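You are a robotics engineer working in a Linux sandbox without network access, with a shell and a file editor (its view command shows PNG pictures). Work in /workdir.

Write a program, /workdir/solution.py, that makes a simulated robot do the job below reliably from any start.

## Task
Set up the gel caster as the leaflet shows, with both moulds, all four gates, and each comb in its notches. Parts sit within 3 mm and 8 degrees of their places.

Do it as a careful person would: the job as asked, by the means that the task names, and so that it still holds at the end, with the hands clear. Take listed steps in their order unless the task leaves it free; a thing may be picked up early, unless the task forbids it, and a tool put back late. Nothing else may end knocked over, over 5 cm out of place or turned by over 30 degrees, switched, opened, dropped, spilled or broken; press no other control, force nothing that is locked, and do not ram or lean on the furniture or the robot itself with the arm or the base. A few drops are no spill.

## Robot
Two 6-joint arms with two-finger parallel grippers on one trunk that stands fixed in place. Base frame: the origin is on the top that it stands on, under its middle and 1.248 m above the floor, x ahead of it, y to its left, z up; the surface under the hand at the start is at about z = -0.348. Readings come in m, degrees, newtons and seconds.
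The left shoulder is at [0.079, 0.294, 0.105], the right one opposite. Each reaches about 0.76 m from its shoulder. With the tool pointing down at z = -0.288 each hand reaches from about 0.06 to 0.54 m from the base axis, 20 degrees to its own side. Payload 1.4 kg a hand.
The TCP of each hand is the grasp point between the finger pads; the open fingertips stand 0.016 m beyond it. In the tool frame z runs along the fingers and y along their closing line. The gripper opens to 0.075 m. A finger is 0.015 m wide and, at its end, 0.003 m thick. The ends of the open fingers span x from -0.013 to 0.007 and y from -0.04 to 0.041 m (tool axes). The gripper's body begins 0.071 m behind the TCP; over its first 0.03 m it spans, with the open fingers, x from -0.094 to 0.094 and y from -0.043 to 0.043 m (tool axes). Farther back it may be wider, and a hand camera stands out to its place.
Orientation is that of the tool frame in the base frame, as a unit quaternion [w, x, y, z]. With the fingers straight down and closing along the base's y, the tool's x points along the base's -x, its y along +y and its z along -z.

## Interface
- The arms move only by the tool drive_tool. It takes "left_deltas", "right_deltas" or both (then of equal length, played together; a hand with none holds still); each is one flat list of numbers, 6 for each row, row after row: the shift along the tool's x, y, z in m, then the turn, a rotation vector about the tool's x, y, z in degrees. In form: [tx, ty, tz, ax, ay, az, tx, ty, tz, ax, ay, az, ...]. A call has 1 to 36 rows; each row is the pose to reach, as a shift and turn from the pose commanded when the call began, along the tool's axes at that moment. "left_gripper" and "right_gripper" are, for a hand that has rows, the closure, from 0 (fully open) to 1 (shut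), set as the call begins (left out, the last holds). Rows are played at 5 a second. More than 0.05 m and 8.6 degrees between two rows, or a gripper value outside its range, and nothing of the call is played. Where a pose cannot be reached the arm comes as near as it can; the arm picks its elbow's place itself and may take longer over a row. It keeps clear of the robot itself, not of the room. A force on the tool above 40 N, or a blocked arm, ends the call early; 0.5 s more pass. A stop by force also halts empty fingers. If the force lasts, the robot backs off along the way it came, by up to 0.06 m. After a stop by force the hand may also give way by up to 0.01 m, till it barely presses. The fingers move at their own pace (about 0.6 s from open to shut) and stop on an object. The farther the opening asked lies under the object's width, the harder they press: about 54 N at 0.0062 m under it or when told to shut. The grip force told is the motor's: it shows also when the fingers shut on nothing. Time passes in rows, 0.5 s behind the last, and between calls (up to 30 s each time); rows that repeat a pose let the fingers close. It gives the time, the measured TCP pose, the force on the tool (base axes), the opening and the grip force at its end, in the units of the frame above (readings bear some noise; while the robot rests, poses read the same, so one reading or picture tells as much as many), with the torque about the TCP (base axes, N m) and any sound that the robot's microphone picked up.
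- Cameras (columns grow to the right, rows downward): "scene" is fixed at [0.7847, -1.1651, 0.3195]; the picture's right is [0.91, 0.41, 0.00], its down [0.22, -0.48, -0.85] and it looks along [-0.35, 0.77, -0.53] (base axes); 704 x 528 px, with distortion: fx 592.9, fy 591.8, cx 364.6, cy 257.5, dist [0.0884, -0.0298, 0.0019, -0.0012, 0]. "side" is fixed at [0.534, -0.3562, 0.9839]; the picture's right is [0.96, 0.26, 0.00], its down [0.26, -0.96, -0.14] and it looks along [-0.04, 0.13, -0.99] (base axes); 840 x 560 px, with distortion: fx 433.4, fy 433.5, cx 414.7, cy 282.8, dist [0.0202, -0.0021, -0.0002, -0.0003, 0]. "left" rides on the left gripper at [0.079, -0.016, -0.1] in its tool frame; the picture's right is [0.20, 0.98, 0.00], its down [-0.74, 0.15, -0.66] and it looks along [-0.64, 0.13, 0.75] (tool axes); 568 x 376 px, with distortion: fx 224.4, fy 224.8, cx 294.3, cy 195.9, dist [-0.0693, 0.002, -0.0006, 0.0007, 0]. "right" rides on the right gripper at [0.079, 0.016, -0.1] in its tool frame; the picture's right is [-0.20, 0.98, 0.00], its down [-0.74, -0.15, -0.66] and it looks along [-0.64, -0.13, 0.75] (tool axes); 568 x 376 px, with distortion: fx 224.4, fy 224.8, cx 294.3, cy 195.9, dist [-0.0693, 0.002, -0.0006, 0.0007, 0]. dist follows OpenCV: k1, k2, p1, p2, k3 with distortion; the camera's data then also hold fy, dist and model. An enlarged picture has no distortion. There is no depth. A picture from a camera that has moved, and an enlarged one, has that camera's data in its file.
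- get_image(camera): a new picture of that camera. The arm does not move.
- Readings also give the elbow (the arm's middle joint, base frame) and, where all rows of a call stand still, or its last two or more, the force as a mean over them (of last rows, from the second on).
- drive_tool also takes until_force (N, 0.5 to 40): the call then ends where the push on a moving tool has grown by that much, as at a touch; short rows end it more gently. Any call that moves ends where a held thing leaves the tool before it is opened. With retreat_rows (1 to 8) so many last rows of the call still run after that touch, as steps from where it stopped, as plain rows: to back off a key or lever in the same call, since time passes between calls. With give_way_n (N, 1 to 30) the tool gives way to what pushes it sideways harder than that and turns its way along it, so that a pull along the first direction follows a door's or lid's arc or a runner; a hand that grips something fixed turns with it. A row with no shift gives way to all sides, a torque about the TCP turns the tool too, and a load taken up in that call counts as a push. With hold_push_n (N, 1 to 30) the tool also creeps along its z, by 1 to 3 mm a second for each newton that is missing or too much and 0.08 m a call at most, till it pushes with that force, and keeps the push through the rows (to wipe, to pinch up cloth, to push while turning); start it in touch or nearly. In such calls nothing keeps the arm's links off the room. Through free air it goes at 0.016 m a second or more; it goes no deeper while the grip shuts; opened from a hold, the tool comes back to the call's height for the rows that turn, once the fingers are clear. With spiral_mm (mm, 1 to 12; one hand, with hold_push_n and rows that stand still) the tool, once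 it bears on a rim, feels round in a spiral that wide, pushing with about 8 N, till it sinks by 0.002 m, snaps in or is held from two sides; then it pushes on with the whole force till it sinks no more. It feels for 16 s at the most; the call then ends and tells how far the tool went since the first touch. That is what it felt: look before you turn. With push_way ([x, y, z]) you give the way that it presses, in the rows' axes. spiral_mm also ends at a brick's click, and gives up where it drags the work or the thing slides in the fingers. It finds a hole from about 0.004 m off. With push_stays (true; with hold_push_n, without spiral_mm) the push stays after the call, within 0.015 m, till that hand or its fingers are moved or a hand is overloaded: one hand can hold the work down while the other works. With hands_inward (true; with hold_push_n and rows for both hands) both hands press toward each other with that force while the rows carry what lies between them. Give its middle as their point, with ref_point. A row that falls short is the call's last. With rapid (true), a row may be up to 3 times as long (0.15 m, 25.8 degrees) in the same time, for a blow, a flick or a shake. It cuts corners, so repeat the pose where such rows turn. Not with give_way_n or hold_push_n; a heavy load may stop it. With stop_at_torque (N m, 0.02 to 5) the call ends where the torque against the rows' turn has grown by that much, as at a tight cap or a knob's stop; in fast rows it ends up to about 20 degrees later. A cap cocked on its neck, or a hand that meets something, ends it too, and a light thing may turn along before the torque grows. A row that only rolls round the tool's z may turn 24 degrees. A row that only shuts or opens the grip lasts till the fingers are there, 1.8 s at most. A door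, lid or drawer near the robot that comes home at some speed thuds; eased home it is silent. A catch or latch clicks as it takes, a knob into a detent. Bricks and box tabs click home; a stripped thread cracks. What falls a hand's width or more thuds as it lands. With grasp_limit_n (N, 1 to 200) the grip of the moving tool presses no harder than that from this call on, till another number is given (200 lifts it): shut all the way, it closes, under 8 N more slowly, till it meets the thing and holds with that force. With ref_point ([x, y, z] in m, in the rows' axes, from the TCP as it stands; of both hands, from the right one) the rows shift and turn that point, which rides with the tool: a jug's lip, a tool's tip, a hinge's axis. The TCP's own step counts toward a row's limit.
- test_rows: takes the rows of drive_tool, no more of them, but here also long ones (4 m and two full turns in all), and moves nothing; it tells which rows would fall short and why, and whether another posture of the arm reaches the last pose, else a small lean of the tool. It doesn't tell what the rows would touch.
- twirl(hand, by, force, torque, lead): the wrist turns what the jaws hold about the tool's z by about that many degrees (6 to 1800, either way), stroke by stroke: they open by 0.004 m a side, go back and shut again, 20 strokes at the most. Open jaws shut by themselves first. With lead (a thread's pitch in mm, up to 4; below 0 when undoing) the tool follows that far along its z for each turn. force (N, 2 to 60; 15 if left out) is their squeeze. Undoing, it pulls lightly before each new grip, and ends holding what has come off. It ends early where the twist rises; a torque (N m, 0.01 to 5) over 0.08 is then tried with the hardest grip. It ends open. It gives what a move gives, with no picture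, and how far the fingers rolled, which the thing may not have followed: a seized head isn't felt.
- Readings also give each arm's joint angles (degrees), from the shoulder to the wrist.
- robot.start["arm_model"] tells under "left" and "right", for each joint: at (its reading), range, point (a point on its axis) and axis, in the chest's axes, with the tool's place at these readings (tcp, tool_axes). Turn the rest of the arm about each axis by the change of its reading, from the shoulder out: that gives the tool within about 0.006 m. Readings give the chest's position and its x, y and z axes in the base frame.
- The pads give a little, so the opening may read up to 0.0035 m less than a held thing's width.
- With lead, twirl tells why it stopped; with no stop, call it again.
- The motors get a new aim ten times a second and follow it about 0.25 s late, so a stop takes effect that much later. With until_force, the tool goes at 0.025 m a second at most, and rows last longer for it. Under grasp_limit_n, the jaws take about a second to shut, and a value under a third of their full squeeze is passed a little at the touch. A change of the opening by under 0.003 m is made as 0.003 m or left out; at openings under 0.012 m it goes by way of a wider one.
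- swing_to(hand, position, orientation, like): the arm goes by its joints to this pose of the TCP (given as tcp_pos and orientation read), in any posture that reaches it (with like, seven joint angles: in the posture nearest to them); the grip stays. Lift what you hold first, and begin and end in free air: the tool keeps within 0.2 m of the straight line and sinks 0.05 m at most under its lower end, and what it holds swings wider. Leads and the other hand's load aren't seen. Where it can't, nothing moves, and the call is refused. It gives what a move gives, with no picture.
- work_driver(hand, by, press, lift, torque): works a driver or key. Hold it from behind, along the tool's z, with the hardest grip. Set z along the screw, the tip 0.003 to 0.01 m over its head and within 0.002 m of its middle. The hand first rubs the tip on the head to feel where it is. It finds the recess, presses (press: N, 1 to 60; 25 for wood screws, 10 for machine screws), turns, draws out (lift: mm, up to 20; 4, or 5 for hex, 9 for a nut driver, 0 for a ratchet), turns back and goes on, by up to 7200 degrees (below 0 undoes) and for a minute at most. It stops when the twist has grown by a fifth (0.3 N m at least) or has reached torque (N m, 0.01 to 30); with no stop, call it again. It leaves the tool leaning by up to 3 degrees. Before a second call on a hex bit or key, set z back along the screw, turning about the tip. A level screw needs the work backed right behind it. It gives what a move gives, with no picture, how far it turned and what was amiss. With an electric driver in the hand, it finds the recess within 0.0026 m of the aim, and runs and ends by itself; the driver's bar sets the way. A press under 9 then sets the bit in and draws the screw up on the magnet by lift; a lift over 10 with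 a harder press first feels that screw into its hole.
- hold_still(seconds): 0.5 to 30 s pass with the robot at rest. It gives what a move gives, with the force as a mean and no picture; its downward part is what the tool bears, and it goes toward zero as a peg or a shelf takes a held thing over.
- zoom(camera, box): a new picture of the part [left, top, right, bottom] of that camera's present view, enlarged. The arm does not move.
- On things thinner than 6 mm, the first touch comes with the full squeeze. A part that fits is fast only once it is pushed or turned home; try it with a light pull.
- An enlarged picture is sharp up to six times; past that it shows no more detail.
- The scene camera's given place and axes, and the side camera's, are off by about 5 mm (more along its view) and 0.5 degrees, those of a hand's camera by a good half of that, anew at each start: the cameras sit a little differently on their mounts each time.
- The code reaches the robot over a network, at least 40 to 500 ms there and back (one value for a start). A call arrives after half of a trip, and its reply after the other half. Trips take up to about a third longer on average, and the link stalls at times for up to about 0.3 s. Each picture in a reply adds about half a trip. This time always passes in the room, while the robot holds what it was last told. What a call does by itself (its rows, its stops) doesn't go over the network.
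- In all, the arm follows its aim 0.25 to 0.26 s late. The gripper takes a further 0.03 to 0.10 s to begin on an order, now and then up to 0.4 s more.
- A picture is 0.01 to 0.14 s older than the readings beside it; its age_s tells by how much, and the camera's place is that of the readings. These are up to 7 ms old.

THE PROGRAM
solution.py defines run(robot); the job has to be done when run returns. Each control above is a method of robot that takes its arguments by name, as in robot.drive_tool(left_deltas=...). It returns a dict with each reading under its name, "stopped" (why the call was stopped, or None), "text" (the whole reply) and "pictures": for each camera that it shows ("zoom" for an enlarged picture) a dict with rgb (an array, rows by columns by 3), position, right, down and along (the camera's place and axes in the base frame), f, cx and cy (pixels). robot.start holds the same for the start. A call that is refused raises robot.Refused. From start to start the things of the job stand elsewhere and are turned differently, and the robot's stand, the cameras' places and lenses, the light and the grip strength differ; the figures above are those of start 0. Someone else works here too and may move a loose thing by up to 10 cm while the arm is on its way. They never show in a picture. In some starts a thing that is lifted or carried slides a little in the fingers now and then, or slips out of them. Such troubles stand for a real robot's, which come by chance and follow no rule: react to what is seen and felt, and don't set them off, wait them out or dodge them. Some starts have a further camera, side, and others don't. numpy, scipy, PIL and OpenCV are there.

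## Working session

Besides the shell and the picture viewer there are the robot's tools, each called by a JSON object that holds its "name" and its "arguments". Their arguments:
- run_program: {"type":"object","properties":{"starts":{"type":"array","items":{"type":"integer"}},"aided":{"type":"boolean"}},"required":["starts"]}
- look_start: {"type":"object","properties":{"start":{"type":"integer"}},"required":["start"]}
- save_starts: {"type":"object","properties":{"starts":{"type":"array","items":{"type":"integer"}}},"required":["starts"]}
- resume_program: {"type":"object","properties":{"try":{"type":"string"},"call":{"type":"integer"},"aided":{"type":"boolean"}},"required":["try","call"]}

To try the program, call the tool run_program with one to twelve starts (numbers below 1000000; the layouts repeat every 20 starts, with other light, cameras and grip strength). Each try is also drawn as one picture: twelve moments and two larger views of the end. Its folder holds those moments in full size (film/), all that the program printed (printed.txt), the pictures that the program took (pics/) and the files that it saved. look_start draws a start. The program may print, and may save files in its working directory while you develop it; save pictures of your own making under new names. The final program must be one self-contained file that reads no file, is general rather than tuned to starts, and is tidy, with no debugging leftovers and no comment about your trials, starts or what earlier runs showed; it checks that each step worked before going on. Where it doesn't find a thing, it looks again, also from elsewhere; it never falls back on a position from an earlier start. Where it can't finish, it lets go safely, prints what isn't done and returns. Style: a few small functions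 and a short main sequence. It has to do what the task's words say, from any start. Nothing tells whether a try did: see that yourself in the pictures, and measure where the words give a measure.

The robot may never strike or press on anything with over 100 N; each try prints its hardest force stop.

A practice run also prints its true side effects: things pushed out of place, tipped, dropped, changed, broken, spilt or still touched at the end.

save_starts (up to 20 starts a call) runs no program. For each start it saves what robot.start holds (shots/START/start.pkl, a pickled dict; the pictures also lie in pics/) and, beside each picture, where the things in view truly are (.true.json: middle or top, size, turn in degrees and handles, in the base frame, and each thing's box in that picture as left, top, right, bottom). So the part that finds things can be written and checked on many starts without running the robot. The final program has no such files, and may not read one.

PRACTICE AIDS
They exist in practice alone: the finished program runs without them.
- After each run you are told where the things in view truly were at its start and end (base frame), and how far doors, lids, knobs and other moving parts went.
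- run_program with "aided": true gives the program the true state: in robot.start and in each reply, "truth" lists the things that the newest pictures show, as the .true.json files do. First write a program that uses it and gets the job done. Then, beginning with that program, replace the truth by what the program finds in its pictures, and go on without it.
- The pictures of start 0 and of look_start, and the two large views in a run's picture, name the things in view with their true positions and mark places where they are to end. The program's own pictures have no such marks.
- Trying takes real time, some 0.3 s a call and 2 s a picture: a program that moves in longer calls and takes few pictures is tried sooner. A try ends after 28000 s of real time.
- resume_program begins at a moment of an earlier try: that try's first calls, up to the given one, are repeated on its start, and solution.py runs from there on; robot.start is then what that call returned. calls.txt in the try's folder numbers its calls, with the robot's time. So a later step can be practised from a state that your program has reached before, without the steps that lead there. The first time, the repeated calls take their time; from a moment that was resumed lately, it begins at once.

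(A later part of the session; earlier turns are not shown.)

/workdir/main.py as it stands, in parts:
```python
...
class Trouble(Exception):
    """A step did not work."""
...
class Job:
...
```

{"name": "run_program", "arguments": {"starts": [404,409,410,412,419,407,414,401,406,408]}}

```text
start 404: the program ran to its end; ended at 635 s after 394 calls; force stops 0; side effects: none; picture: runs/026_start404/film.png
truly, at the start (base frame, m): gel mould middle [0.297, 0.105, 0.019], turned -90.0 degrees; casting gate middle [0.241, 0.23, 0.032], turned -90.0 degrees; coarse comb middle [0.241, -0.41, 0.033], turned -90.0 degrees; casting gate middle [0.285, 0.23, 0.032], turned -90.0 degrees; fine comb middle [0.285, -0.41, 0.033], turned -90.0 degrees; gel mould middle [0.297, -0.285, 0.019], turned -90.0 degrees; casting gate middle [0.329, 0.23, 0.032], turned -90.0 degrees; fine comb middle [0.373, -0.41, 0.033], turned -90.0 degrees; casting gate middle [0.373, 0.23, 0.032], turned -90.0 degrees; coarse comb middle [0.329, -0.41, 0.033], turned -90.0 degrees; gate holder middle [0.307, 0.23, 0.014], turned -90.0 degrees; comb holder middle [0.307, -0.41, 0.02], turned -90.0 degrees; gel caster middle [0.288, -0.09, 0.023], turned -90.0 degrees; gel kit tray middle [0.307, -0.09, 0.006], turned -90.0 degrees; leaflet middle [0.26, 0.607, 0.133], turned -68.0 degrees; foil cap middle [0.615, 0.175, 0.166], turned 95.0 degrees
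truly, at the end (base frame, m): gel mould middle [0.297, -0.033, 0.033], turned -90.0 degrees; casting gate middle [0.243, -0.145, 0.038], turned -90.0 degrees; coarse comb middle [0.297, -0.146, 0.046], turned -90.0 degrees; casting gate middle [0.244, -0.033, 0.038], turned -90.0 degrees; fine comb middle [0.329, -0.147, 0.046], turned -90.0 degrees; gel mould middle [0.297, -0.147, 0.033], turned -90.0 degrees; casting gate middle [0.351, -0.147, 0.038], turned -90.0 degrees; fine comb middle [0.297, -0.034, 0.046], turned -90.0 degrees; casting gate middle [0.351, -0.033, 0.038], turned -90.0 degrees; coarse comb middle [0.329, -0.034, 0.046], turned -90.0 degrees; comb holder middle [0.311, -0.41, 0.02], turned -90.0 degrees; gate holder middle [0.312, 0.23, 0.014], turned -90.0 degrees; foil cap middle [0.615, 0.175, 0.166], turned 95.0 degrees; conical flask middle [0.615, 0.175, 0.088], turned 95.0 degrees; gel caster middle [0.288, -0.09, 0.023], turned -90.0 degrees; gel kit tray middle [0.307, -0.09, 0.006], turned -90.0 degrees
truly, parts that move: rear unit fourth drawer slides from 0 (shut) to 300 (open) mm: 0 at the start, 0 to 0 on the way, 0 at the end
The gel caster is set up.

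start 409: the program ran to its end; ended at 497 s after 336 calls; force stops 0; side effects: none; picture: runs/026_start409/film.png
truly, at the start (base frame, m): gel mould middle [0.297, 0.205, 0.019], turned -90.0 degrees; casting gate middle [0.241, 0.33, 0.032], turned -90.0 degrees; coarse comb middle [0.241, -0.31, 0.033], turned -90.0 degrees; casting gate middle [0.285, 0.33, 0.032], turned -90.0 degrees; fine comb middle [0.285, -0.31, 0.033], turned -90.0 degrees; gel mould middle [0.297, -0.185, 0.019], turned -90.0 degrees; casting gate middle [0.329, 0.33, 0.032], turned -90.0 degrees; fine comb middle [0.373, -0.31, 0.033], turned -90.0 degrees; casting gate middle [0.373, 0.33, 0.032], turned -90.0 degrees; coarse comb middle [0.329, -0.31, 0.033], turned -90.0 degrees; comb holder middle [0.307, -0.31, 0.02], turned -90.0 degrees; gate holder middle [0.307, 0.33, 0.014], turned -90.0 degrees; foil cap middle [0.615, 0.275, 0.166], turned 95.0 degrees; gel caster middle [0.288, 0.01, 0.023], turned -90.0 degrees; gel kit tray middle [0.307, 0.01, 0.006], turned -90.0 degrees; conical flask middle [0.615, 0.275, 0.088], turned 95.0 degrees
truly, at the end (base frame, m): gel mould middle [0.298, 0.067, 0.033], turned -90.0 degrees; casting gate middle [0.351, 0.067, 0.038], turned -90.0 degrees; coarse comb middle [0.297, -0.047, 0.046], turned -90.0 degrees; casting gate middle [0.35, -0.045, 0.038], turned -90.0 degrees; fine comb middle [0.329, -0.048, 0.046], turned -90.0 degrees; gel mould middle [0.297, -0.046, 0.033], turned -90.0 degrees; casting gate middle [0.244, -0.045, 0.038], turned -90.0 degrees; fine comb middle [0.297, 0.065, 0.046], turned -90.0 degrees; casting gate middle [0.243, 0.067, 0.038], turned -90.0 degrees; coarse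 comb middle [0.329, 0.066, 0.046], turned -90.0 degrees; comb holder middle [0.314, -0.31, 0.02], turned -90.0 degrees; gate holder middle [0.309, 0.33, 0.014], turned -89.0 degrees; foil cap middle [0.615, 0.275, 0.166], turned 95.0 degrees; conical flask middle [0.615, 0.275, 0.088], turned 95.0 degrees; gel caster middle [0.288, 0.01, 0.023], turned -90.0 degrees; gel kit tray middle [0.307, 0.01, 0.006], turned -90.0 degrees
truly, parts that move: film box flap turns from 0 (shut) to 120 (open) degrees: 16 at the start, 16 to 16 on the way, 16 at the end; rear unit fourth drawer slides from 0 (shut) to 300 (open) mm: 0 at the start, 0 to 0 on the way, 0 at the end
The gel caster is set up.

start 410: the program ran to its end; ended at 584 s after 346 calls; force stops 0; side effects: none; picture: runs/026_start410/film.png
truly, at the start (base frame, m): gel mould middle [0.353, -0.155, -0.329], turned 90.0 degrees; casting gate middle [0.409, -0.28, -0.316], turned 90.0 degrees; coarse comb middle [0.409, 0.36, -0.315], turned 90.0 degrees; casting gate middle [0.365, -0.28, -0.316], turned 90.0 degrees; fine comb middle [0.365, 0.36, -0.315], turned 90.0 degrees; gel mould middle [0.353, 0.235, -0.329], turned 90.0 degrees; casting gate middle [0.321, -0.28, -0.316], turned 90.0 degrees; fine comb middle [0.277, 0.36, -0.315], turned 90.0 degrees; casting gate middle [0.277, -0.28, -0.316], turned 90.0 degrees; coarse comb middle [0.321, 0.36, -0.315], turned 90.0 degrees; foil cap middle [0.035, -0.225, -0.182], turned -85.0 degrees
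truly, at the end (base frame, m): gel mould middle [0.353, -0.016, -0.315], turned 90.0 degrees; casting gate middle [0.407, -0.017, -0.31], turned 90.0 degrees; coarse comb middle [0.353, 0.096, -0.302], turned 90.0 degrees; casting gate middle [0.3, -0.017, -0.31], turned 90.0 degrees; fine comb middle [0.322, 0.096, -0.302], turned 90.0 degrees; gel mould middle [0.353, 0.096, -0.315], turned 90.0 degrees; casting gate middle [0.3, 0.096, -0.31], turned 90.0 degrees; fine comb middle [0.353, -0.016, -0.302], turned 90.0 degrees; casting gate middle [0.407, 0.096, -0.31], turned 90.0 degrees; coarse comb middle [0.321, -0.015, -0.302], turned 90.0 degrees; foil cap middle [0.035, -0.225, -0.182], turned -85.0 degrees; remote control middle [-0.02, -0.515, 0.01], turned -98.0 degrees; comb holder middle [0.345, 0.36, -0.328], turned 90.0 degrees; gate holder middle [0.345, -0.28, -0.334], turned 90.0 degrees
truly, parts that move: film box flap turns from 0 (shut) to 120 (open) degrees: 16 at the start, 16 to 16 on the way, 16 at the end
The gel caster is set up.

start 412: the program ran to its end; ended at 657 s after 348 calls; force stops 0; side effects: none; picture: runs/026_start412/film.png
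truly, at the start (base frame, m): gel mould middle [0.353, -0.155, -0.329], turned 90.0 degrees; casting gate middle [0.409, -0.28, -0.316], turned 90.0 degrees; coarse comb middle [0.409, 0.36, -0.315], turned 90.0 degrees; casting gate middle [0.365, -0.28, -0.316], turned 90.0 degrees; fine comb middle [0.365, 0.36, -0.315], turned 90.0 degrees; gel mould middle [0.353, 0.235, -0.329], turned 90.0 degrees; casting gate middle [0.321, -0.28, -0.316], turned 90.0 degrees; fine comb middle [0.277, 0.36, -0.315], turned 90.0 degrees; casting gate middle [0.277, -0.28, -0.316], turned 90.0 degrees; coarse comb middle [0.321, 0.36, -0.315], turned 90.0 degrees; foil cap middle [0.035, -0.225, -0.182], turned -85.0 degrees
truly, at the end (base frame, m): gel mould middle [0.354, -0.016, -0.315], turned 90.0 degrees; casting gate middle [0.407, -0.016, -0.31], turned 90.0 degrees; coarse comb middle [0.353, 0.096, -0.302], turned 90.0 degrees; casting gate middle [0.299, -0.017, -0.31], turned 90.0 degrees; fine comb middle [0.321, 0.097, -0.302], turned 90.0 degrees; gel mould middle [0.353, 0.095, -0.315], turned 90.0 degrees; casting gate middle [0.3, 0.096, -0.31], turned 90.0 degrees; fine comb middle [0.354, -0.016, -0.302], turned 90.0 degrees; casting gate middle [0.407, 0.096, -0.31], turned 90.0 degrees; coarse comb middle [0.321, -0.015, -0.302], turned 90.0 degrees; foil cap middle [0.035, -0.225, -0.182], turned -85.0 degrees; remote control middle [-0.02, -0.515, 0.01], turned -98.0 degrees; comb holder middle [0.343, 0.36, -0.328], turned 90.0 degrees; gate holder middle [0.342, -0.28, -0.334], turned 90.0 degrees
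truly, parts that move: film box flap turns from 0 (shut) to 120 (open) degrees: 16 at the start, 16 to 16 on the way, 16 at the end
The gel caster is set up.

start 419: the program ran to its end; ended at 553 s after 325 calls; force stops 0; side effects: none; picture: runs/026_start419/film.png
truly, at the start (base frame, m): gel mould middle [0.297, 0.205, 0.019], turned -90.0 degrees; casting gate middle [0.241, 0.33, 0.032], turned -90.0 degrees; coarse comb middle [0.241, -0.31, 0.033], turned -90.0 degrees; casting gate middle [0.285, 0.33, 0.032], turned -90.0 degrees; fine comb middle [0.285, -0.31, 0.033], turned -90.0 degrees; gel mould middle [0.297, -0.185, 0.019], turned -90.0 degrees; casting gate middle [0.329, 0.33, 0.032], turned -90.0 degrees; fine comb middle [0.373, -0.31, 0.033], turned -90.0 degrees; casting gate middle [0.373, 0.33, 0.032], turned -90.0 degrees; coarse comb middle [0.329, -0.31, 0.033], turned -90.0 degrees; comb holder middle [0.307, -0.31, 0.02], turned -90.0 degrees; gate holder middle [0.307, 0.33, 0.014], turned -90.0 degrees; foil cap middle [0.615, 0.275, 0.166], turned 95.0 degrees; gel caster middle [0.288, 0.01, 0.023], turned -90.0 degrees; gel kit tray middle [0.307, 0.01, 0.006], turned -90.0 degrees; conical flask middle [0.615, 0.275, 0.088], turned 95.0 degrees
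truly, at the end (base frame, m): gel mould middle [0.297, 0.066, 0.033], turned -90.0 degrees; casting gate middle [0.243, 0.067, 0.038], turned -90.0 degrees; coarse comb middle [0.297, -0.046, 0.046], turned -90.0 degrees; casting gate middle [0.243, -0.045, 0.038], turned -90.0 degrees; fine comb middle [0.329, -0.047, 0.046], turned -90.0 degrees; gel mould middle [0.297, -0.046, 0.033], turned -90.0 degrees; casting gate middle [0.35, -0.045, 0.038], turned -90.0 degrees; fine comb middle [0.298, 0.065, 0.046], turned -90.0 degrees; casting gate middle [0.35, 0.067, 0.038], turned -90.0 degrees; coarse comb middle [0.329, 0.066, 0.046], turned -90.0 degrees; comb holder middle [0.311, -0.31, 0.02], turned -90.0 degrees; gate holder middle [0.309, 0.33, 0.014], turned -90.0 degrees; foil cap middle [0.615, 0.275, 0.166], turned 95.0 degrees; conical flask middle [0.615, 0.275, 0.088], turned 95.0 degrees; gel caster middle [0.288, 0.01, 0.023], turned -90.0 degrees; gel kit tray middle [0.307, 0.01, 0.006], turned -90.0 degrees
truly, parts that move: film box flap turns from 0 (shut) to 120 (open) degrees: 16 at the start, 16 to 16 on the way, 16 at the end; rear unit fourth drawer slides from 0 (shut) to 300 (open) mm: 0 at the start, 0 to 0 on the way, 0 at the end
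The gel caster is set up.

start 407: the program ran to its end; ended at 583 s after 393 calls; force stops 0; side effects: none; picture: runs/026_start407/film.png
truly, at the start (base frame, m): gel mould middle [0.353, -0.155, -0.329], turned 90.0 degrees; casting gate middle [0.409, -0.28, -0.316], turned 90.0 degrees; coarse comb middle [0.409, 0.36, -0.315], turned 90.0 degrees; casting gate middle [0.365, -0.28, -0.316], turned 90.0 degrees; fine comb middle [0.365, 0.36, -0.315], turned 90.0 degrees; gel mould middle [0.353, 0.235, -0.329], turned 90.0 degrees; casting gate middle [0.321, -0.28, -0.316], turned 90.0 degrees; fine comb middle [0.277, 0.36, -0.315], turned 90.0 degrees; casting gate middle [0.277, -0.28, -0.316], turned 90.0 degrees; coarse comb middle [0.321, 0.36, -0.315], turned 90.0 degrees; foil cap middle [0.035, -0.225, -0.182], turned -85.0 degrees
truly, at the end (base frame, m): gel mould middle [0.354, -0.016, -0.315], turned 90.0 degrees; casting gate middle [0.407, -0.016, -0.31], turned 90.0 degrees; coarse comb middle [0.354, 0.097, -0.302], turned 90.0 degrees; casting gate middle [0.3, -0.017, -0.31], turned 90.0 degrees; fine comb middle [0.354, -0.017, -0.302], turned 90.0 degrees; gel mould middle [0.354, 0.097, -0.315], turned 90.0 degrees; casting gate middle [0.3, 0.096, -0.31], turned 90.0 degrees; fine comb middle [0.321, 0.097, -0.302], turned 90.0 degrees; casting gate middle [0.407, 0.097, -0.31], turned 90.0 degrees; coarse comb middle [0.321, -0.015, -0.302], turned 90.0 degrees; foil cap middle [0.035, -0.225, -0.182], turned -85.0 degrees; remote control middle [-0.02, -0.515, 0.01], turned -98.0 degrees; comb holder middle [0.342, 0.36, -0.328], turned 91.0 degrees; gate holder middle [0.343, -0.28, -0.334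], turned 90.0 degrees
truly, parts that move: film box flap turns from 0 (shut) to 120 (open) degrees: 16 at the start, 16 to 16 on the way, 16 at the end
The gel caster is set up.

start 414: the program ran to its end; ended at 674 s after 376 calls; force stops 0; side effects: none; picture: runs/026_start414/film.png
truly, at the start (base frame, m): gel mould middle [0.353, -0.105, -0.329], turned 90.0 degrees; casting gate middle [0.409, -0.23, -0.316], turned 90.0 degrees; coarse comb middle [0.409, 0.41, -0.315], turned 90.0 degrees; casting gate middle [0.365, -0.23, -0.316], turned 90.0 degrees; fine comb middle [0.365, 0.41, -0.315], turned 90.0 degrees; gel mould middle [0.353, 0.285, -0.329], turned 90.0 degrees; casting gate middle [0.321, -0.23, -0.316], turned 90.0 degrees; fine comb middle [0.277, 0.41, -0.315], turned 90.0 degrees; casting gate middle [0.277, -0.23, -0.316], turned 90.0 degrees; coarse comb middle [0.321, 0.41, -0.315], turned 90.0 degrees; foil cap middle [0.035, -0.175, -0.182], turned -85.0 degrees
truly, at the end (base frame, m): gel mould middle [0.353, 0.033, -0.315], turned 90.0 degrees; casting gate middle [0.3, 0.033, -0.31], turned 90.0 degrees; coarse comb middle [0.321, 0.034, -0.302], turned 90.0 degrees; casting gate middle [0.407, 0.034, -0.31], turned 90.0 degrees; fine comb middle [0.353, 0.034, -0.302], turned 90.0 degrees; gel mould middle [0.353, 0.145, -0.315], turned 90.0 degrees; casting gate middle [0.3, 0.147, -0.31], turned 90.0 degrees; fine comb middle [0.321, 0.146, -0.302], turned 90.0 degrees; casting gate middle [0.406, 0.146, -0.31], turned 90.0 degrees; coarse comb middle [0.353, 0.145, -0.302], turned 90.0 degrees; foil cap middle [0.035, -0.175, -0.182], turned -85.0 degrees; remote control middle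 [-0.02, -0.465, 0.01], turned -98.0 degrees; gate holder middle [0.344, -0.23, -0.334], turned 90.0 degrees; comb holder middle [0.344, 0.41, -0.328], turned 90.0 degrees
truly, parts that move: film box flap turns from 0 (shut) to 120 (open) degrees: 16 at the start, 16 to 16 on the way, 16 at the end; rear unit fourth drawer slides from 0 (shut) to 300 (open) mm: 0 at the start, 0 to 0 on the way, 0 at the end
The gel caster is set up.

start 401: the program ran to its end; ended at 557 s after 347 calls; force stops 0; side effects: none; picture: runs/026_start401/film.png
truly, at the start (base frame, m): gel mould middle [0.353, -0.155, -0.329], turned 90.0 degrees; casting gate middle [0.409, -0.28, -0.316], turned 90.0 degrees; coarse comb middle [0.409, 0.36, -0.315], turned 90.0 degrees; casting gate middle [0.365, -0.28, -0.316], turned 90.0 degrees; fine comb middle [0.365, 0.36, -0.315], turned 90.0 degrees; gel mould middle [0.353, 0.235, -0.329], turned 90.0 degrees; casting gate middle [0.321, -0.28, -0.316], turned 90.0 degrees; fine comb middle [0.277, 0.36, -0.315], turned 90.0 degrees; casting gate middle [0.277, -0.28, -0.316], turned 90.0 degrees; coarse comb middle [0.321, 0.36, -0.315], turned 90.0 degrees; foil cap middle [0.035, -0.225, -0.182], turned -85.0 degrees
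truly, at the end (base frame, m): gel mould middle [0.354, -0.017, -0.315], turned 90.0 degrees; casting gate middle [0.407, -0.016, -0.31], turned 90.0 degrees; coarse comb middle [0.353, 0.096, -0.302], turned 90.0 degrees; casting gate middle [0.299, -0.016, -0.31], turned 90.0 degrees; fine comb middle [0.321, 0.097, -0.302], turned 90.0 degrees; gel mould middle [0.353, 0.096, -0.315], turned 90.0 degrees; casting gate middle [0.3, 0.096, -0.31], turned 90.0 degrees; fine comb middle [0.354, -0.017, -0.302], turned 90.0 degrees; casting gate middle [0.406, 0.095, -0.31], turned 90.0 degrees; coarse comb middle [0.322, -0.016, -0.302], turned 90.0 degrees; foil cap middle [0.035, -0.225, -0.182], turned -85.0 degrees; remote control middle [-0.02, -0.515, 0.01], turned -98.0 degrees; comb holder middle [0.343, 0.36, -0.328], turned 90.0 degrees; gate holder middle [0.343, -0.28, -0.334], turned 90.0 degrees
truly, parts that move: film box flap turns from 0 (shut) to 120 (open) degrees: 16 at the start, 16 to 16 on the way, 16 at the end; rear unit fourth drawer slides from 0 (shut) to 300 (open) mm: 0 at the start, 0 to 0 on the way, 0 at the end
The gel caster is set up.

start 406: the program ran to its end; ended at 566 s after 375 calls; force stops 0; side effects: none; picture: runs/026_start406/film.png
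truly, at the start (base frame, m): gel mould middle [0.353, -0.255, -0.329], turned 90.0 degrees; casting gate middle [0.409, -0.38, -0.316], turned 90.0 degrees; coarse comb middle [0.409, 0.26, -0.315], turned 90.0 degrees; casting gate middle [0.365, -0.38, -0.316], turned 90.0 degrees; fine comb middle [0.365, 0.26, -0.315], turned 90.0 degrees; gel mould middle [0.353, 0.135, -0.329], turned 90.0 degrees; casting gate middle [0.321, -0.38, -0.316], turned 90.0 degrees; fine comb middle [0.277, 0.26, -0.315], turned 90.0 degrees; casting gate middle [0.277, -0.38, -0.316], turned 90.0 degrees; coarse comb middle [0.321, 0.26, -0.315], turned 90.0 degrees
truly, at the end (base frame, m): gel mould middle [0.353, -0.117, -0.315], turned 90.0 degrees; casting gate middle [0.407, -0.117, -0.31], turned 90.0 degrees; coarse comb middle [0.354, -0.005, -0.302], turned 90.0 degrees; casting gate middle [0.407, -0.004, -0.31], turned 90.0 degrees; fine comb middle [0.321, -0.003, -0.302], turned 90.0 degrees; gel mould middle [0.353, -0.004, -0.315], turned 90.0 degrees; casting gate middle [0.3, -0.116, -0.31], turned 90.0 degrees; fine comb middle [0.353, -0.117, -0.302], turned 90.0 degrees; casting gate middle [0.3, -0.004, -0.31], turned 89.0 degrees; coarse comb middle [0.321, -0.116, -0.302], turned 91.0 degrees; remote control middle [-0.02, -0.615, 0.01], turned -98.0 degrees; comb holder middle [0.345, 0.26, -0.328], turned 90.0 degrees; gate holder middle [0.344, -0.38, -0.334], turned 90.0 degrees
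truly, parts that move: film box flap turns from 0 (shut) to 120 (open) degrees: 16 at the start, 16 to 16 on the way, 16 at the end; rear unit fourth drawer slides from 0 (shut) to 300 (open) mm: 0 at the start, 0 to 0 on the way, 0 at the end
The gel caster is set up.

start 408: the program ran to its end; ended at 566 s after 355 calls; force stops 0; side effects: none; picture: runs/026_start408/film.png
truly, at the start (base frame, m): gel mould middle [0.403, -0.205, -0.329], turned 90.0 degrees; casting gate middle [0.459, -0.33, -0.316], turned 90.0 degrees; coarse comb middle [0.459, 0.31, -0.315], turned 90.0 degrees; casting gate middle [0.415, -0.33, -0.316], turned 90.0 degrees; fine comb middle [0.415, 0.31, -0.315], turned 90.0 degrees; gel mould middle [0.403, 0.185, -0.329], turned 90.0 degrees; casting gate middle [0.371, -0.33, -0.316], turned 90.0 degrees; fine comb middle [0.327, 0.31, -0.315], turned 90.0 degrees; casting gate middle [0.327, -0.33, -0.316], turned 90.0 degrees; coarse comb middle [0.371, 0.31, -0.315], turned 90.0 degrees; foil cap middle [0.085, -0.275, -0.182], turned -85.0 degrees
truly, at the end (base frame, m): gel mould middle [0.404, -0.066, -0.315], turned 90.0 degrees; casting gate middle [0.457, -0.066, -0.31], turned 90.0 degrees; coarse comb middle [0.403, 0.046, -0.302], turned 90.0 degrees; casting gate middle [0.35, -0.066, -0.31], turned 90.0 degrees; fine comb middle [0.371, 0.047, -0.302], turned 90.0 degrees; gel mould middle [0.403, 0.045, -0.315], turned 90.0 degrees; casting gate middle [0.457, 0.047, -0.31], turned 90.0 degrees; fine comb middle [0.404, -0.067, -0.302], turned 90.0 degrees; casting gate middle [0.35, 0.046, -0.31], turned 90.0 degrees; coarse comb middle [0.372, -0.068, -0.302], turned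 90.0 degrees; foil cap middle [0.085, -0.275, -0.182], turned -85.0 degrees; remote control middle [0.03, -0.565, 0.01], turned -98.0 degrees; comb holder middle [0.391, 0.31, -0.328], turned 91.0 degrees; gate holder middle [0.391, -0.33, -0.334], turned 90.0 degrees
truly, parts that move: rear unit fourth drawer slides from 0 (shut) to 300 (open) mm: 0 at the start, 0 to 0 on the way, 0 at the end; film box flap turns from 0 (shut) to 120 (open) degrees: 16 at the start, 16 to 16 on the way, 16 at the end
The gel caster is set up.
```

```bash
cd /workdir && ls runs/026_start404 && head -20 runs/026_start404/calls.txt | cut -c1-220 && for d in runs/026_*; do echo $d $(wc -l < $d/calls.txt) $(grep -ciE "left the|thud|stop|slip|refus" $d/calls.txt); done
```

```text
calls.txt
film
film.png
pics
printed.txt
solution.py
1 0.1 s zoom
2 0.7 s zoom
3 1.2 s zoom
4 3.7 s zoom
5 6.2 s zoom
6 9.2 s zoom
7 12.5 s zoom
8 21.1 s zoom
9 21.9 s zoom
10 22.7 s zoom
11 23.5 s zoom
12 24.3 s zoom
13 26.5 s zoom
14 27.4 s zoom
15 28.2 s zoom
16 28.9 s zoom
17 29.9 s zoom
18 31.8 s zoom
19 32.4 s zoom
20 33.0 s zoom
runs/026_start401 347 0
runs/026_start404 394 0
runs/026_start406 375 0
runs/026_start407 393 0
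runs/026_start408 355 0
runs/026_start409 336 0
runs/026_start410 346 0
runs/026_start412 348 0
runs/026_start414 376 0
runs/026_start419 325 0
```

View /workdir/runs/026_start404/film.png

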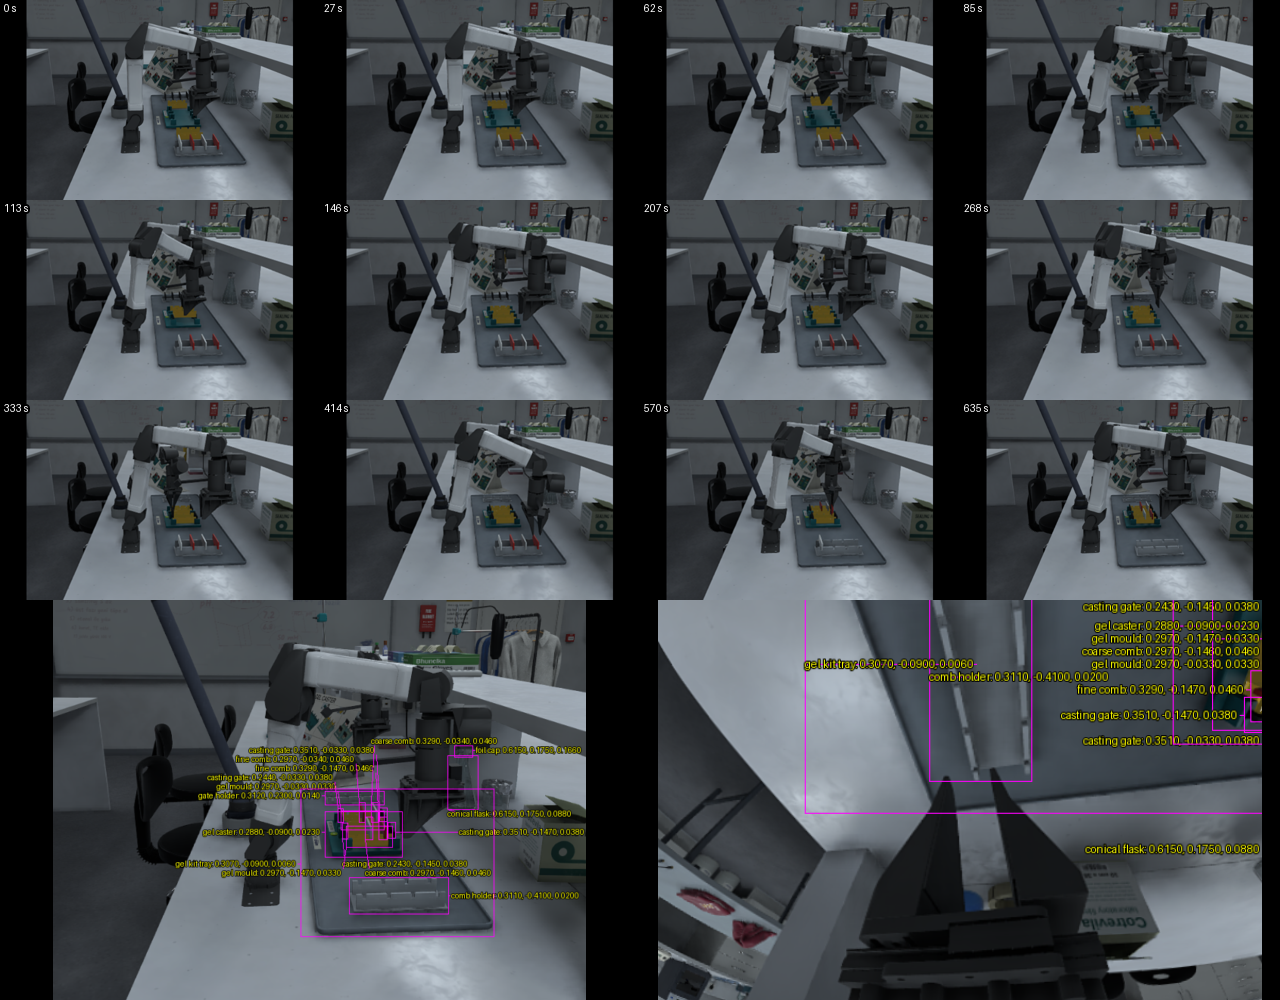

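View /workdir/runs/026_start408/film.png

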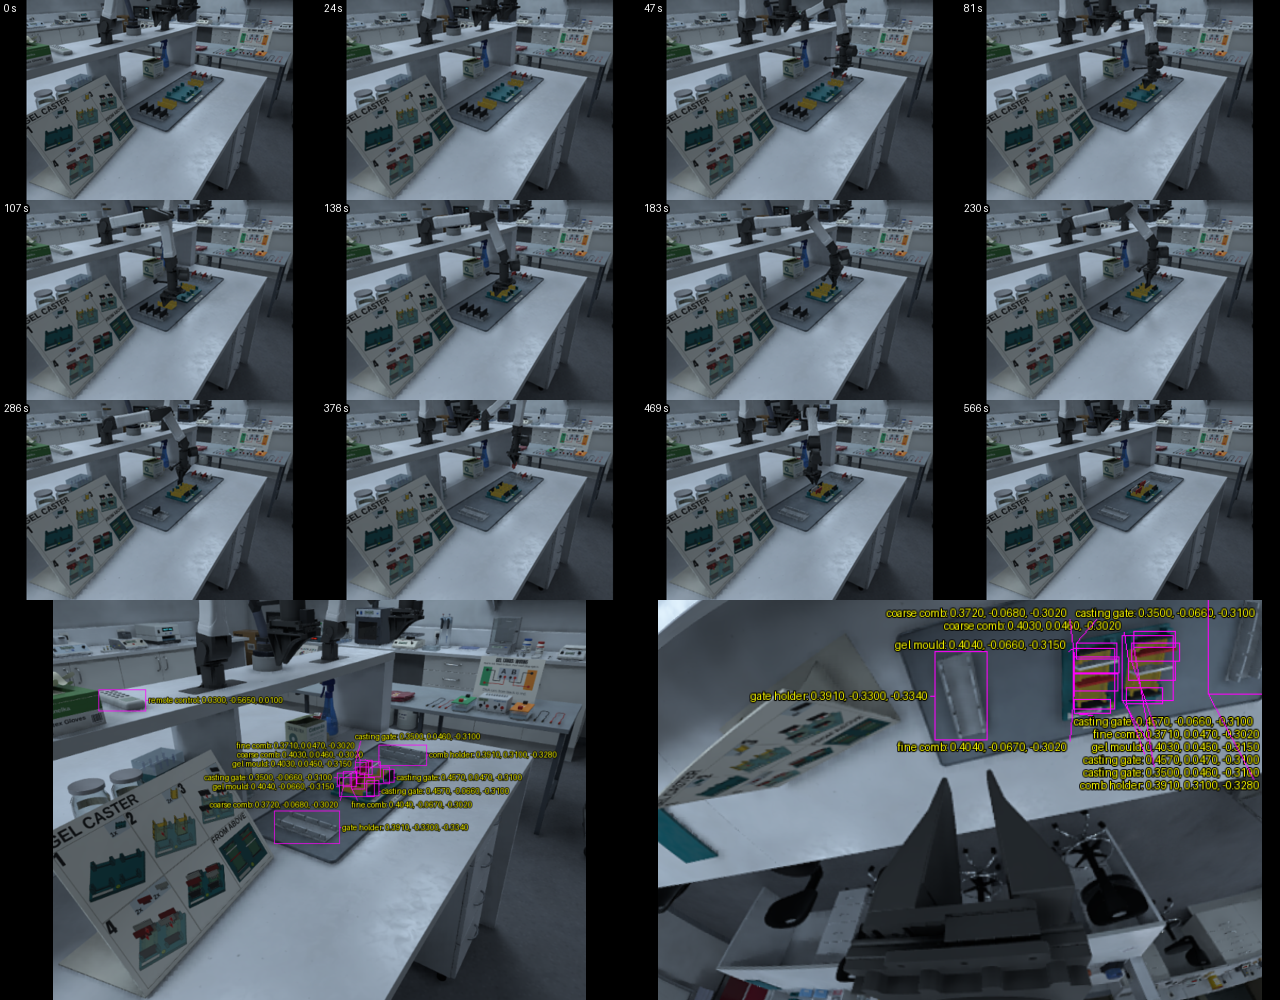

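```bash
cd /workdir && sed -n 25,60p runs/026_start404/calls.txt | cut -c1-200; cat inj.py; cat dbg.py
```

```text
25 36.7 s zoom
26 37.4 s zoom
27 38.0 s zoom
28 42.1 s drive_tool
29 43.2 s drive_tool
30 45.6 s drive_tool
31 46.7 s drive_tool
32 46.8 s zoom
33 50.6 s drive_tool
34 50.7 s zoom
35 52.7 s drive_tool
36 52.9 s zoom
37 55.2 s drive_tool
38 56.9 s drive_tool
39 58.7 s drive_tool
40 60.8 s drive_tool
41 62.0 s drive_tool
42 62.2 s zoom
43 67.4 s drive_tool
44 67.5 s zoom
45 70.3 s drive_tool
46 70.5 s zoom
47 72.5 s drive_tool
48 72.7 s zoom
49 74.7 s drive_tool
50 74.8 s zoom
51 76.7 s drive_tool
52 76.9 s zoom
53 79.3 s drive_tool
54 79.4 s zoom
55 81.2 s drive_tool
56 82.9 s drive_tool
57 83.1 s zoom
58 85.2 s drive_tool
59 88.2 s drive_tool
60 89.3 s drive_tool
"""dev only: exercise the recovery paths by letting go on purpose"""
import os, dbg, main as m
from main import *
def go(robot):
    s=int(os.getcwd().split('start')[1]); rng=np.random.default_rng(s); count={}
    place=m.Job.place
    def p(job,hand,seat):
        part=hand.held; count[part]=count.get(part,0)+1
        if count[part]<=2:
            wide=rng.random()<0.4; out=np.sign(seat[0,3])
            off=at(x=out*rng.uniform(12,70) if wide else rng.normal()*9,y=rng.normal()*9,rz=rng.normal()*3); h=72 if wide else 50
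            job.travel(hand,raised(job.caster.pose@off@seat,h)@inv(hand.grip))
            hand.held=None; hand.open(part.opening); hand.held=part; dbg.say('INJECT',gap(np.eye(4),off)[[0,1,5]],h,'call',dbg.S['calls']); raise Dropped('injected')
        return place(job,hand,seat)
    m.Job.place=p
    fill=m.Job.fill
    def f(job,stage):
        if stage!='mould': raise Trouble('test over')
        fill(job,stage)
    m.Job.fill=f
    dbg.go(robot)
"""dev wrapper: logging, overlays, truth survey"""
import glob, json, time, pickle, os
import numpy as np, cv2
import main as m
from main import *
np.set_printoptions(formatter={'float':lambda v:'%.1f'%v},linewidth=200)
NAMES={'gel mould':'mould','casting gate':'gate','fine comb':'fine comb','coarse comb':'coarse comb'}
S=dict(drives=[],looks=[],n=0,truth=[],calls=0,save=True)
def true_thing(t):
    kind=NAMES.get(t['name'])
    if kind is None: return None
    dz={'mould':-15,'gate':-17}.get(kind,-5.5)
    return Thing(kind,pose(t['centre'])@at(rz=t['yaw'])@at(z=dz))
def truth_survey(job):
    tr=job.robot.start['truth']; tr=tr['things'] if isinstance(tr,dict) else tr
    parts=[p for p in map(true_thing,tr) if p]
    ms=[p for p in parts if p.kind=='mould']; gs=[p for p in parts if p.kind=='gate']
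    C=ms[0].pose.copy(); C[:3,3]=np.mean([p.pose[:3,3] for p in ms],0)
    if (inv(C)@gs[0].pose)[0,3]>0: C=C@at(rz=180)
    job.caster=Thing('caster',C); gr=Thing('gate rack',C@at(-320,10)); cr=Thing('comb rack',C@at(320,10))
    for p in parts:
        if p.kind=='gate': p.base=gr
        elif 'comb' in p.kind: p.base=cr
    job.things=[job.caster,gr,cr]+parts
def draw(view,groups,cover=(),scale=1.5):
    img=(255*(view.rgb[:,:,::-1]/255.)**0.7).astype(np.uint8); img=cv2.resize(img,None,fx=scale,fy=scale,interpolation=cv2.INTER_CUBIC)
    everything=[t for g in groups for t in g]+list(cover)
    for g,col in zip(groups,((0,0,255),(0,255,0),(255,128,0),(255,0,255))):
        if not g: continue
        P,_=view.edges(g,[t for t in everything if t not in g])
        for u,v in view.project(P):
            x,y=int(round((u+.5)*scale-.5)),int(round((v+.5)*scale-.5)); img[y:y+2,x:x+2]=col
    return img
import builtins
def log(*a):
    with open('log.txt','a') as f: builtins.print(*a,file=f)
def say(*a): log(*a); builtins.print(*a)
class Spy:
    def __init__(s,robot): s.r=robot; s.start=robot.start; s.Refused=robot.Refused
    def __getattr__(s,name):
        f=getattr(s.r,name)
        def g(**kw):
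            out=f(**kw); S['calls']+=1
            if out.get('truth'): S['truth']=out['truth']['things'] if isinstance(out['truth'],dict) else out['truth']
            if name=='drive_tool':
                h='left' if 'left_deltas' in kw else 'right'; d=np.reshape(kw[h+'_deltas'],(-1,6))
                extra=[l for l in out['text'].split('\n') if not l.startswith(('left_','right_','time_s','chest','truth')) and 'joints allow' not in l]
                log(f"   #{S['calls']} t{out['time_s']:.0f} {h[0]} rows {len(d)} d",d[-1]*[1e3,1e3,1e3,1,1,1],'F',np.array(out[h+'_contact_force']),'w %.1f g %.0f'%(out[h+'_grip_width']*1e3,out[h+'_grip_force']),out['stopped'] or '',' '.join(extra)[:300])
                if out['stopped'] or extra: S['notes'].append(f"#{S['calls']} {str(out['stopped'] or ' '.join(extra))[:90]}")
            return out
        return g
def wrap(cls,name,before=None,after=None):
    f=getattr(cls,name)
    def g(*a,**k):
        if before: before(*a,**k)
        out=f(*a,**k)
        if after: after(out,*a,**k)
        return out
    setattr(cls,name,g)
def true_of(kind,P):
    tt=[(norm(p.pose[:3,3]-P[:3,3]),p,t) for t in S['truth'] for p in [true_thing(t)] if p and p.kind==kind]
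    if not tt: return ''
    _,p,t=min(tt,key=lambda a:a[0]); T=p.pose if abs(gap(P,p.pose)[5])<90 else p.pose@at(rz=180)
    h={'gate':17,'mould':15}.get(kind,5.5)
    return f" true-est {gap(P@at(z=h),T@at(z=h))[[0,1,2,5]]} tilt {t['tilt']}"
def after_orient(score,hand,view,things,*a,**k):
    S['n']+=1
    log(f" L{S['n']} #{S['calls']} {hand.name[0]} {things[0].kind} sc {score:.2f} corr {np.r_[hand.shift[2]*1e3,Rotation.from_matrix(hand.turn).as_rotvec()[:2]/DEG]} base {twist(things[0].pose)[[0,1,5]]/UNITS[[0,1,5]]}"+(f" hand {gap(S['aim'][0].pose@S['aim'][1],hand.pose)}" if S.get('aim') else ''))
    S['scores'].append(score)
    pickle.dump(dict(jpg=cv2.imencode('.png',view.rgb)[1],f=view.f,centre=view.centre,cam=view.pose,hand=hand.name,pose=hand.pose,read=hand.read,eye=hand.eye,width=hand.width,held=hand.held and hand.held.kind,grip=getattr(hand,'grip',None),taken=getattr(hand,'taken',None),group=[(t.kind,t.pose) for t in things],truth=S['truth']),open(f"L{S['n']:03d}.pkl",'wb'))
    cv2.imwrite(f"L{S['n']:03d}.jpg",draw(view,[things,[hand.load()] if hand.held else [],hand.fingers()]))
def after_inspect(score,hand,view,cover,*a,**k):
    P=hand.load().pose
    log(f"    held {score:.2f} {gap(goal(),P)} slid {gap(S['taken'],hand.grip)}")
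    cv2.imwrite(f"L{S['n']:03d}.jpg",draw(view,[cover,[hand.load()],hand.fingers()]))
def true_base(kind,P):
    if 'world' not in S: return ''
    ts=[t for t in S['world'].things if t.kind==kind]
    g=min((gap(t.pose,P) for t in ts),key=lambda g:norm(g[:3]))
    if kind!='caster': g[5]=(g[5]+90)%180-90
    return str(g[[0,1,2,5]].round().astype(int))
def after_confirm(score,cam,things,guess,level):
    S['c']=S.get('c',0)+1
    line=f" C{S['c']} {cam.name} {things[0].kind} {score} sc {max(S['sc'][-2:]):.2f} vote {S['vote']:.2f} guess {true_base(things[0].kind,guess)} got {true_base(things[0].kind,things[0].pose) if score else ''}"+''.join(t.kind[0] for t in things[1:] if 'comb' in t.kind)
    (say if S.get('loud') else log)(line)
    cv2.imwrite(f"C{S['c']:02d}.jpg",draw(S['view'],[things],cam.cover(),1))
def after_aslant(o,view,part,cover):
    S['c']=S.get('c',0)+1; P=o[0]@part.pose
    say(f" A{S['c']} sc {o[1]:.2f} {gap(part.pose,P)}"+true_of('mould',P))
    pickle.dump(dict(view=view,guess=part.pose,cover=[(t.kind,t.pose) for t in cover],got=P,truth=S['truth']),open(f"A{S['c']:02d}.pkl",'wb'))
    cv2.imwrite(f"A{S['c']:02d}.jpg",draw(view,[[part.moved(o[0])]],cover,1))
def install(truth=True):
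    S.update(notes=[],scores=[],t0=time.time(),c0=time.process_time())
    wrap(m.Camera,'picture',after=lambda v,*a:S.update(view=v))
    S['sc']=[]; wrap(m,'search',after=lambda o,*a:S['sc'].append(o[1])); wrap(m,'spot',after=lambda o,*a:S.update(vote=o[0][1])); wrap(m.View,'redness',after=lambda r,v,c,*a:log('    redness %.2f'%r,c.kind))
    wrap(m.Camera,'confirm',after=after_confirm)
    wrap(m,'fit_aslant',after=after_aslant)
    wrap(m.Job,'find_again',before=lambda job,hand,base:(log('FIND',base.kind),S['notes'].append(f"#{S['calls']} find {base.kind}")))
    wrap(m.Hand,'orient',after=after_orient); wrap(m.Hand,'inspect',after=after_inspect)
    wrap(m.Hand,'calibrate',after=lambda sc,h:h.calibrated or S['notes'].append('uncalibrated '+h.name))
    wrap(m.Job,'measure',after=lambda sc,job,hand,view,part,*a:log(f"    measure {S['sc'][-1]:.2f} {gap(goal(),part.pose)} {sc}"))
    wrap(m.Job,'clings',after=lambda o,job,hand,base,before:(log('    clings',o,base.kind,len(job.group(base)),'stayed %.2f came %.2f'%tuple(S['sc'][-2:])),cv2.imwrite(f"L{S['n']:03d}_up.jpg",draw(S['view'],[job.group(base)],hand.cover(),1)),o and S['notes'].append(f"#{S['calls']} clings")))
    wrap(m.Job,'pick',before=lambda job,hand,part,grip,*a:(S.update(goal=(part.base,inv(part.base.pose)@part.pose),aim=(part,grip)),log('PICK',hand.name,part.kind,part.pose[:3,3]*1e3,'lean %.0f'%np.degrees(np.arcsin(grip[2,0])))))
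    wrap(m.Job,'place',before=lambda job,hand,seat,*a:(S.update(goal=(job.caster,seat),taken=hand.taken,aim=None),log('PLACE',hand.name,seat[:3,3]*1e3)))
    wrap(m,'refine',after=lambda o,v,t,c,mo,sc:o[1]>sc and (log('    refined %.2f -> %.2f'%(sc,o[1])),S['notes'].append('refined %s %.2f>%.2f'%(t[0].kind,sc,o[1]))))
    wrap(m.Job,'release',before=lambda job,hand,base,where:(log('RELEASE',base.kind,gap(where,hand.load().pose)),S.update(goal=(base,inv(base.pose)@where))))
    wrap(m.Job,'insert',after=lambda ok,job,hand,*a:ok or (log('JAM'),S['notes'].append(f"#{S['calls']} jam {hand.held.kind}")))
def goal(): return S['goal'][0].pose@S['goal'][1]
def go(robot,main=None):
    install()
    if 'truth' in robot.start:
        class W: pass
        w=W(); w.robot=robot
        try: truth_survey(w); S['world']=w
        except Exception as e: print('no world',e)
    try: (main or m.run)(Spy(robot))
    except Trouble as e:
        say('TROUBLE',type(e).__name__,e if not isinstance(e,Lost) else e.args[0].kind,'at call',S['calls'])
        for c in ('scene','left','right'): robot.get_image(camera=c)
    say('notes',S['notes'][:12])
    if S['scores']: say('looks',S['n'],'min score %.2f median %.2f'%(min(S['scores']),np.median(S['scores'])),'real %.0f cpu %.0f'%(time.time()-S['t0'],time.process_time()-S['c0']))
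```

```bash
cd /workdir && cat > inj2.py <<'EOF'
"""dev only: exercise put_back and the cling branch"""
import os, dbg, main as m
from main import *
def go(robot):
    s=int(os.getcwd().split('start')[1]); fail=('mould','gate','comb')[s%3]; seen=set(); n={}
    clings=m.Job.clings
    def c(job,hand,base,before):
        out=clings(job,hand,base,before)
        if base.kind not in seen:
            seen.add(base.kind); dbg.say('INJECT cling',base.kind,dbg.S['calls']); return True
        return out
    m.Job.clings=c
    insert=m.Job.insert
    def i(job,hand,seat):
        if fail in hand.held.kind:
            n[hand.held]=1
            if len(n)==2:
                dbg.say('INJECT give up',hand.held.kind,dbg.S['calls']); raise Trouble('injected')
        return insert(job,hand,seat)
    m.Job.insert=i
    dbg.go(robot)
EOF
cat > solution.py <<'EOF'
import sys
sys.path.insert(0, '/workdir')
import inj2
def run(robot):
    inj2.go(robot)
EOF
cat runs/025_*/solution.py | head -8; python3 - <<'EOF'
import glob, json, os
from PIL import Image
for d in sorted(glob.glob('/workdir/runs/026_*')):
    fs=sorted(glob.glob(d+'/pics/*.png')+glob.glob(d+'/pics/*.jpg'))
    print(d[-3:],len(fs),os.path.basename(fs[5]),os.path.basename(fs[-1]))
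EOF
```

```text
import sys; sys.path.insert(0,'/workdir')
import dbg
def run(robot): dbg.go(robot)
import sys; sys.path.insert(0,'/workdir')
import dbg
def run(robot): dbg.go(robot)
import sys; sys.path.insert(0,'/workdir')
import dbg
401 158 002_zoom.png 390_zoom.png
404 176 002_zoom.png 440_zoom.png
406 173 002_zoom.png 419_zoom.png
407 181 002_zoom.png 437_zoom.png
408 163 002_zoom.png 398_zoom.png
409 154 002_zoom.png 377_zoom.png
410 157 002_zoom.png 390_zoom.png
412 158 002_zoom.png 392_zoom.png
414 172 002_zoom.png 424_zoom.png
419 149 002_zoom.png 369_zoom.png
```

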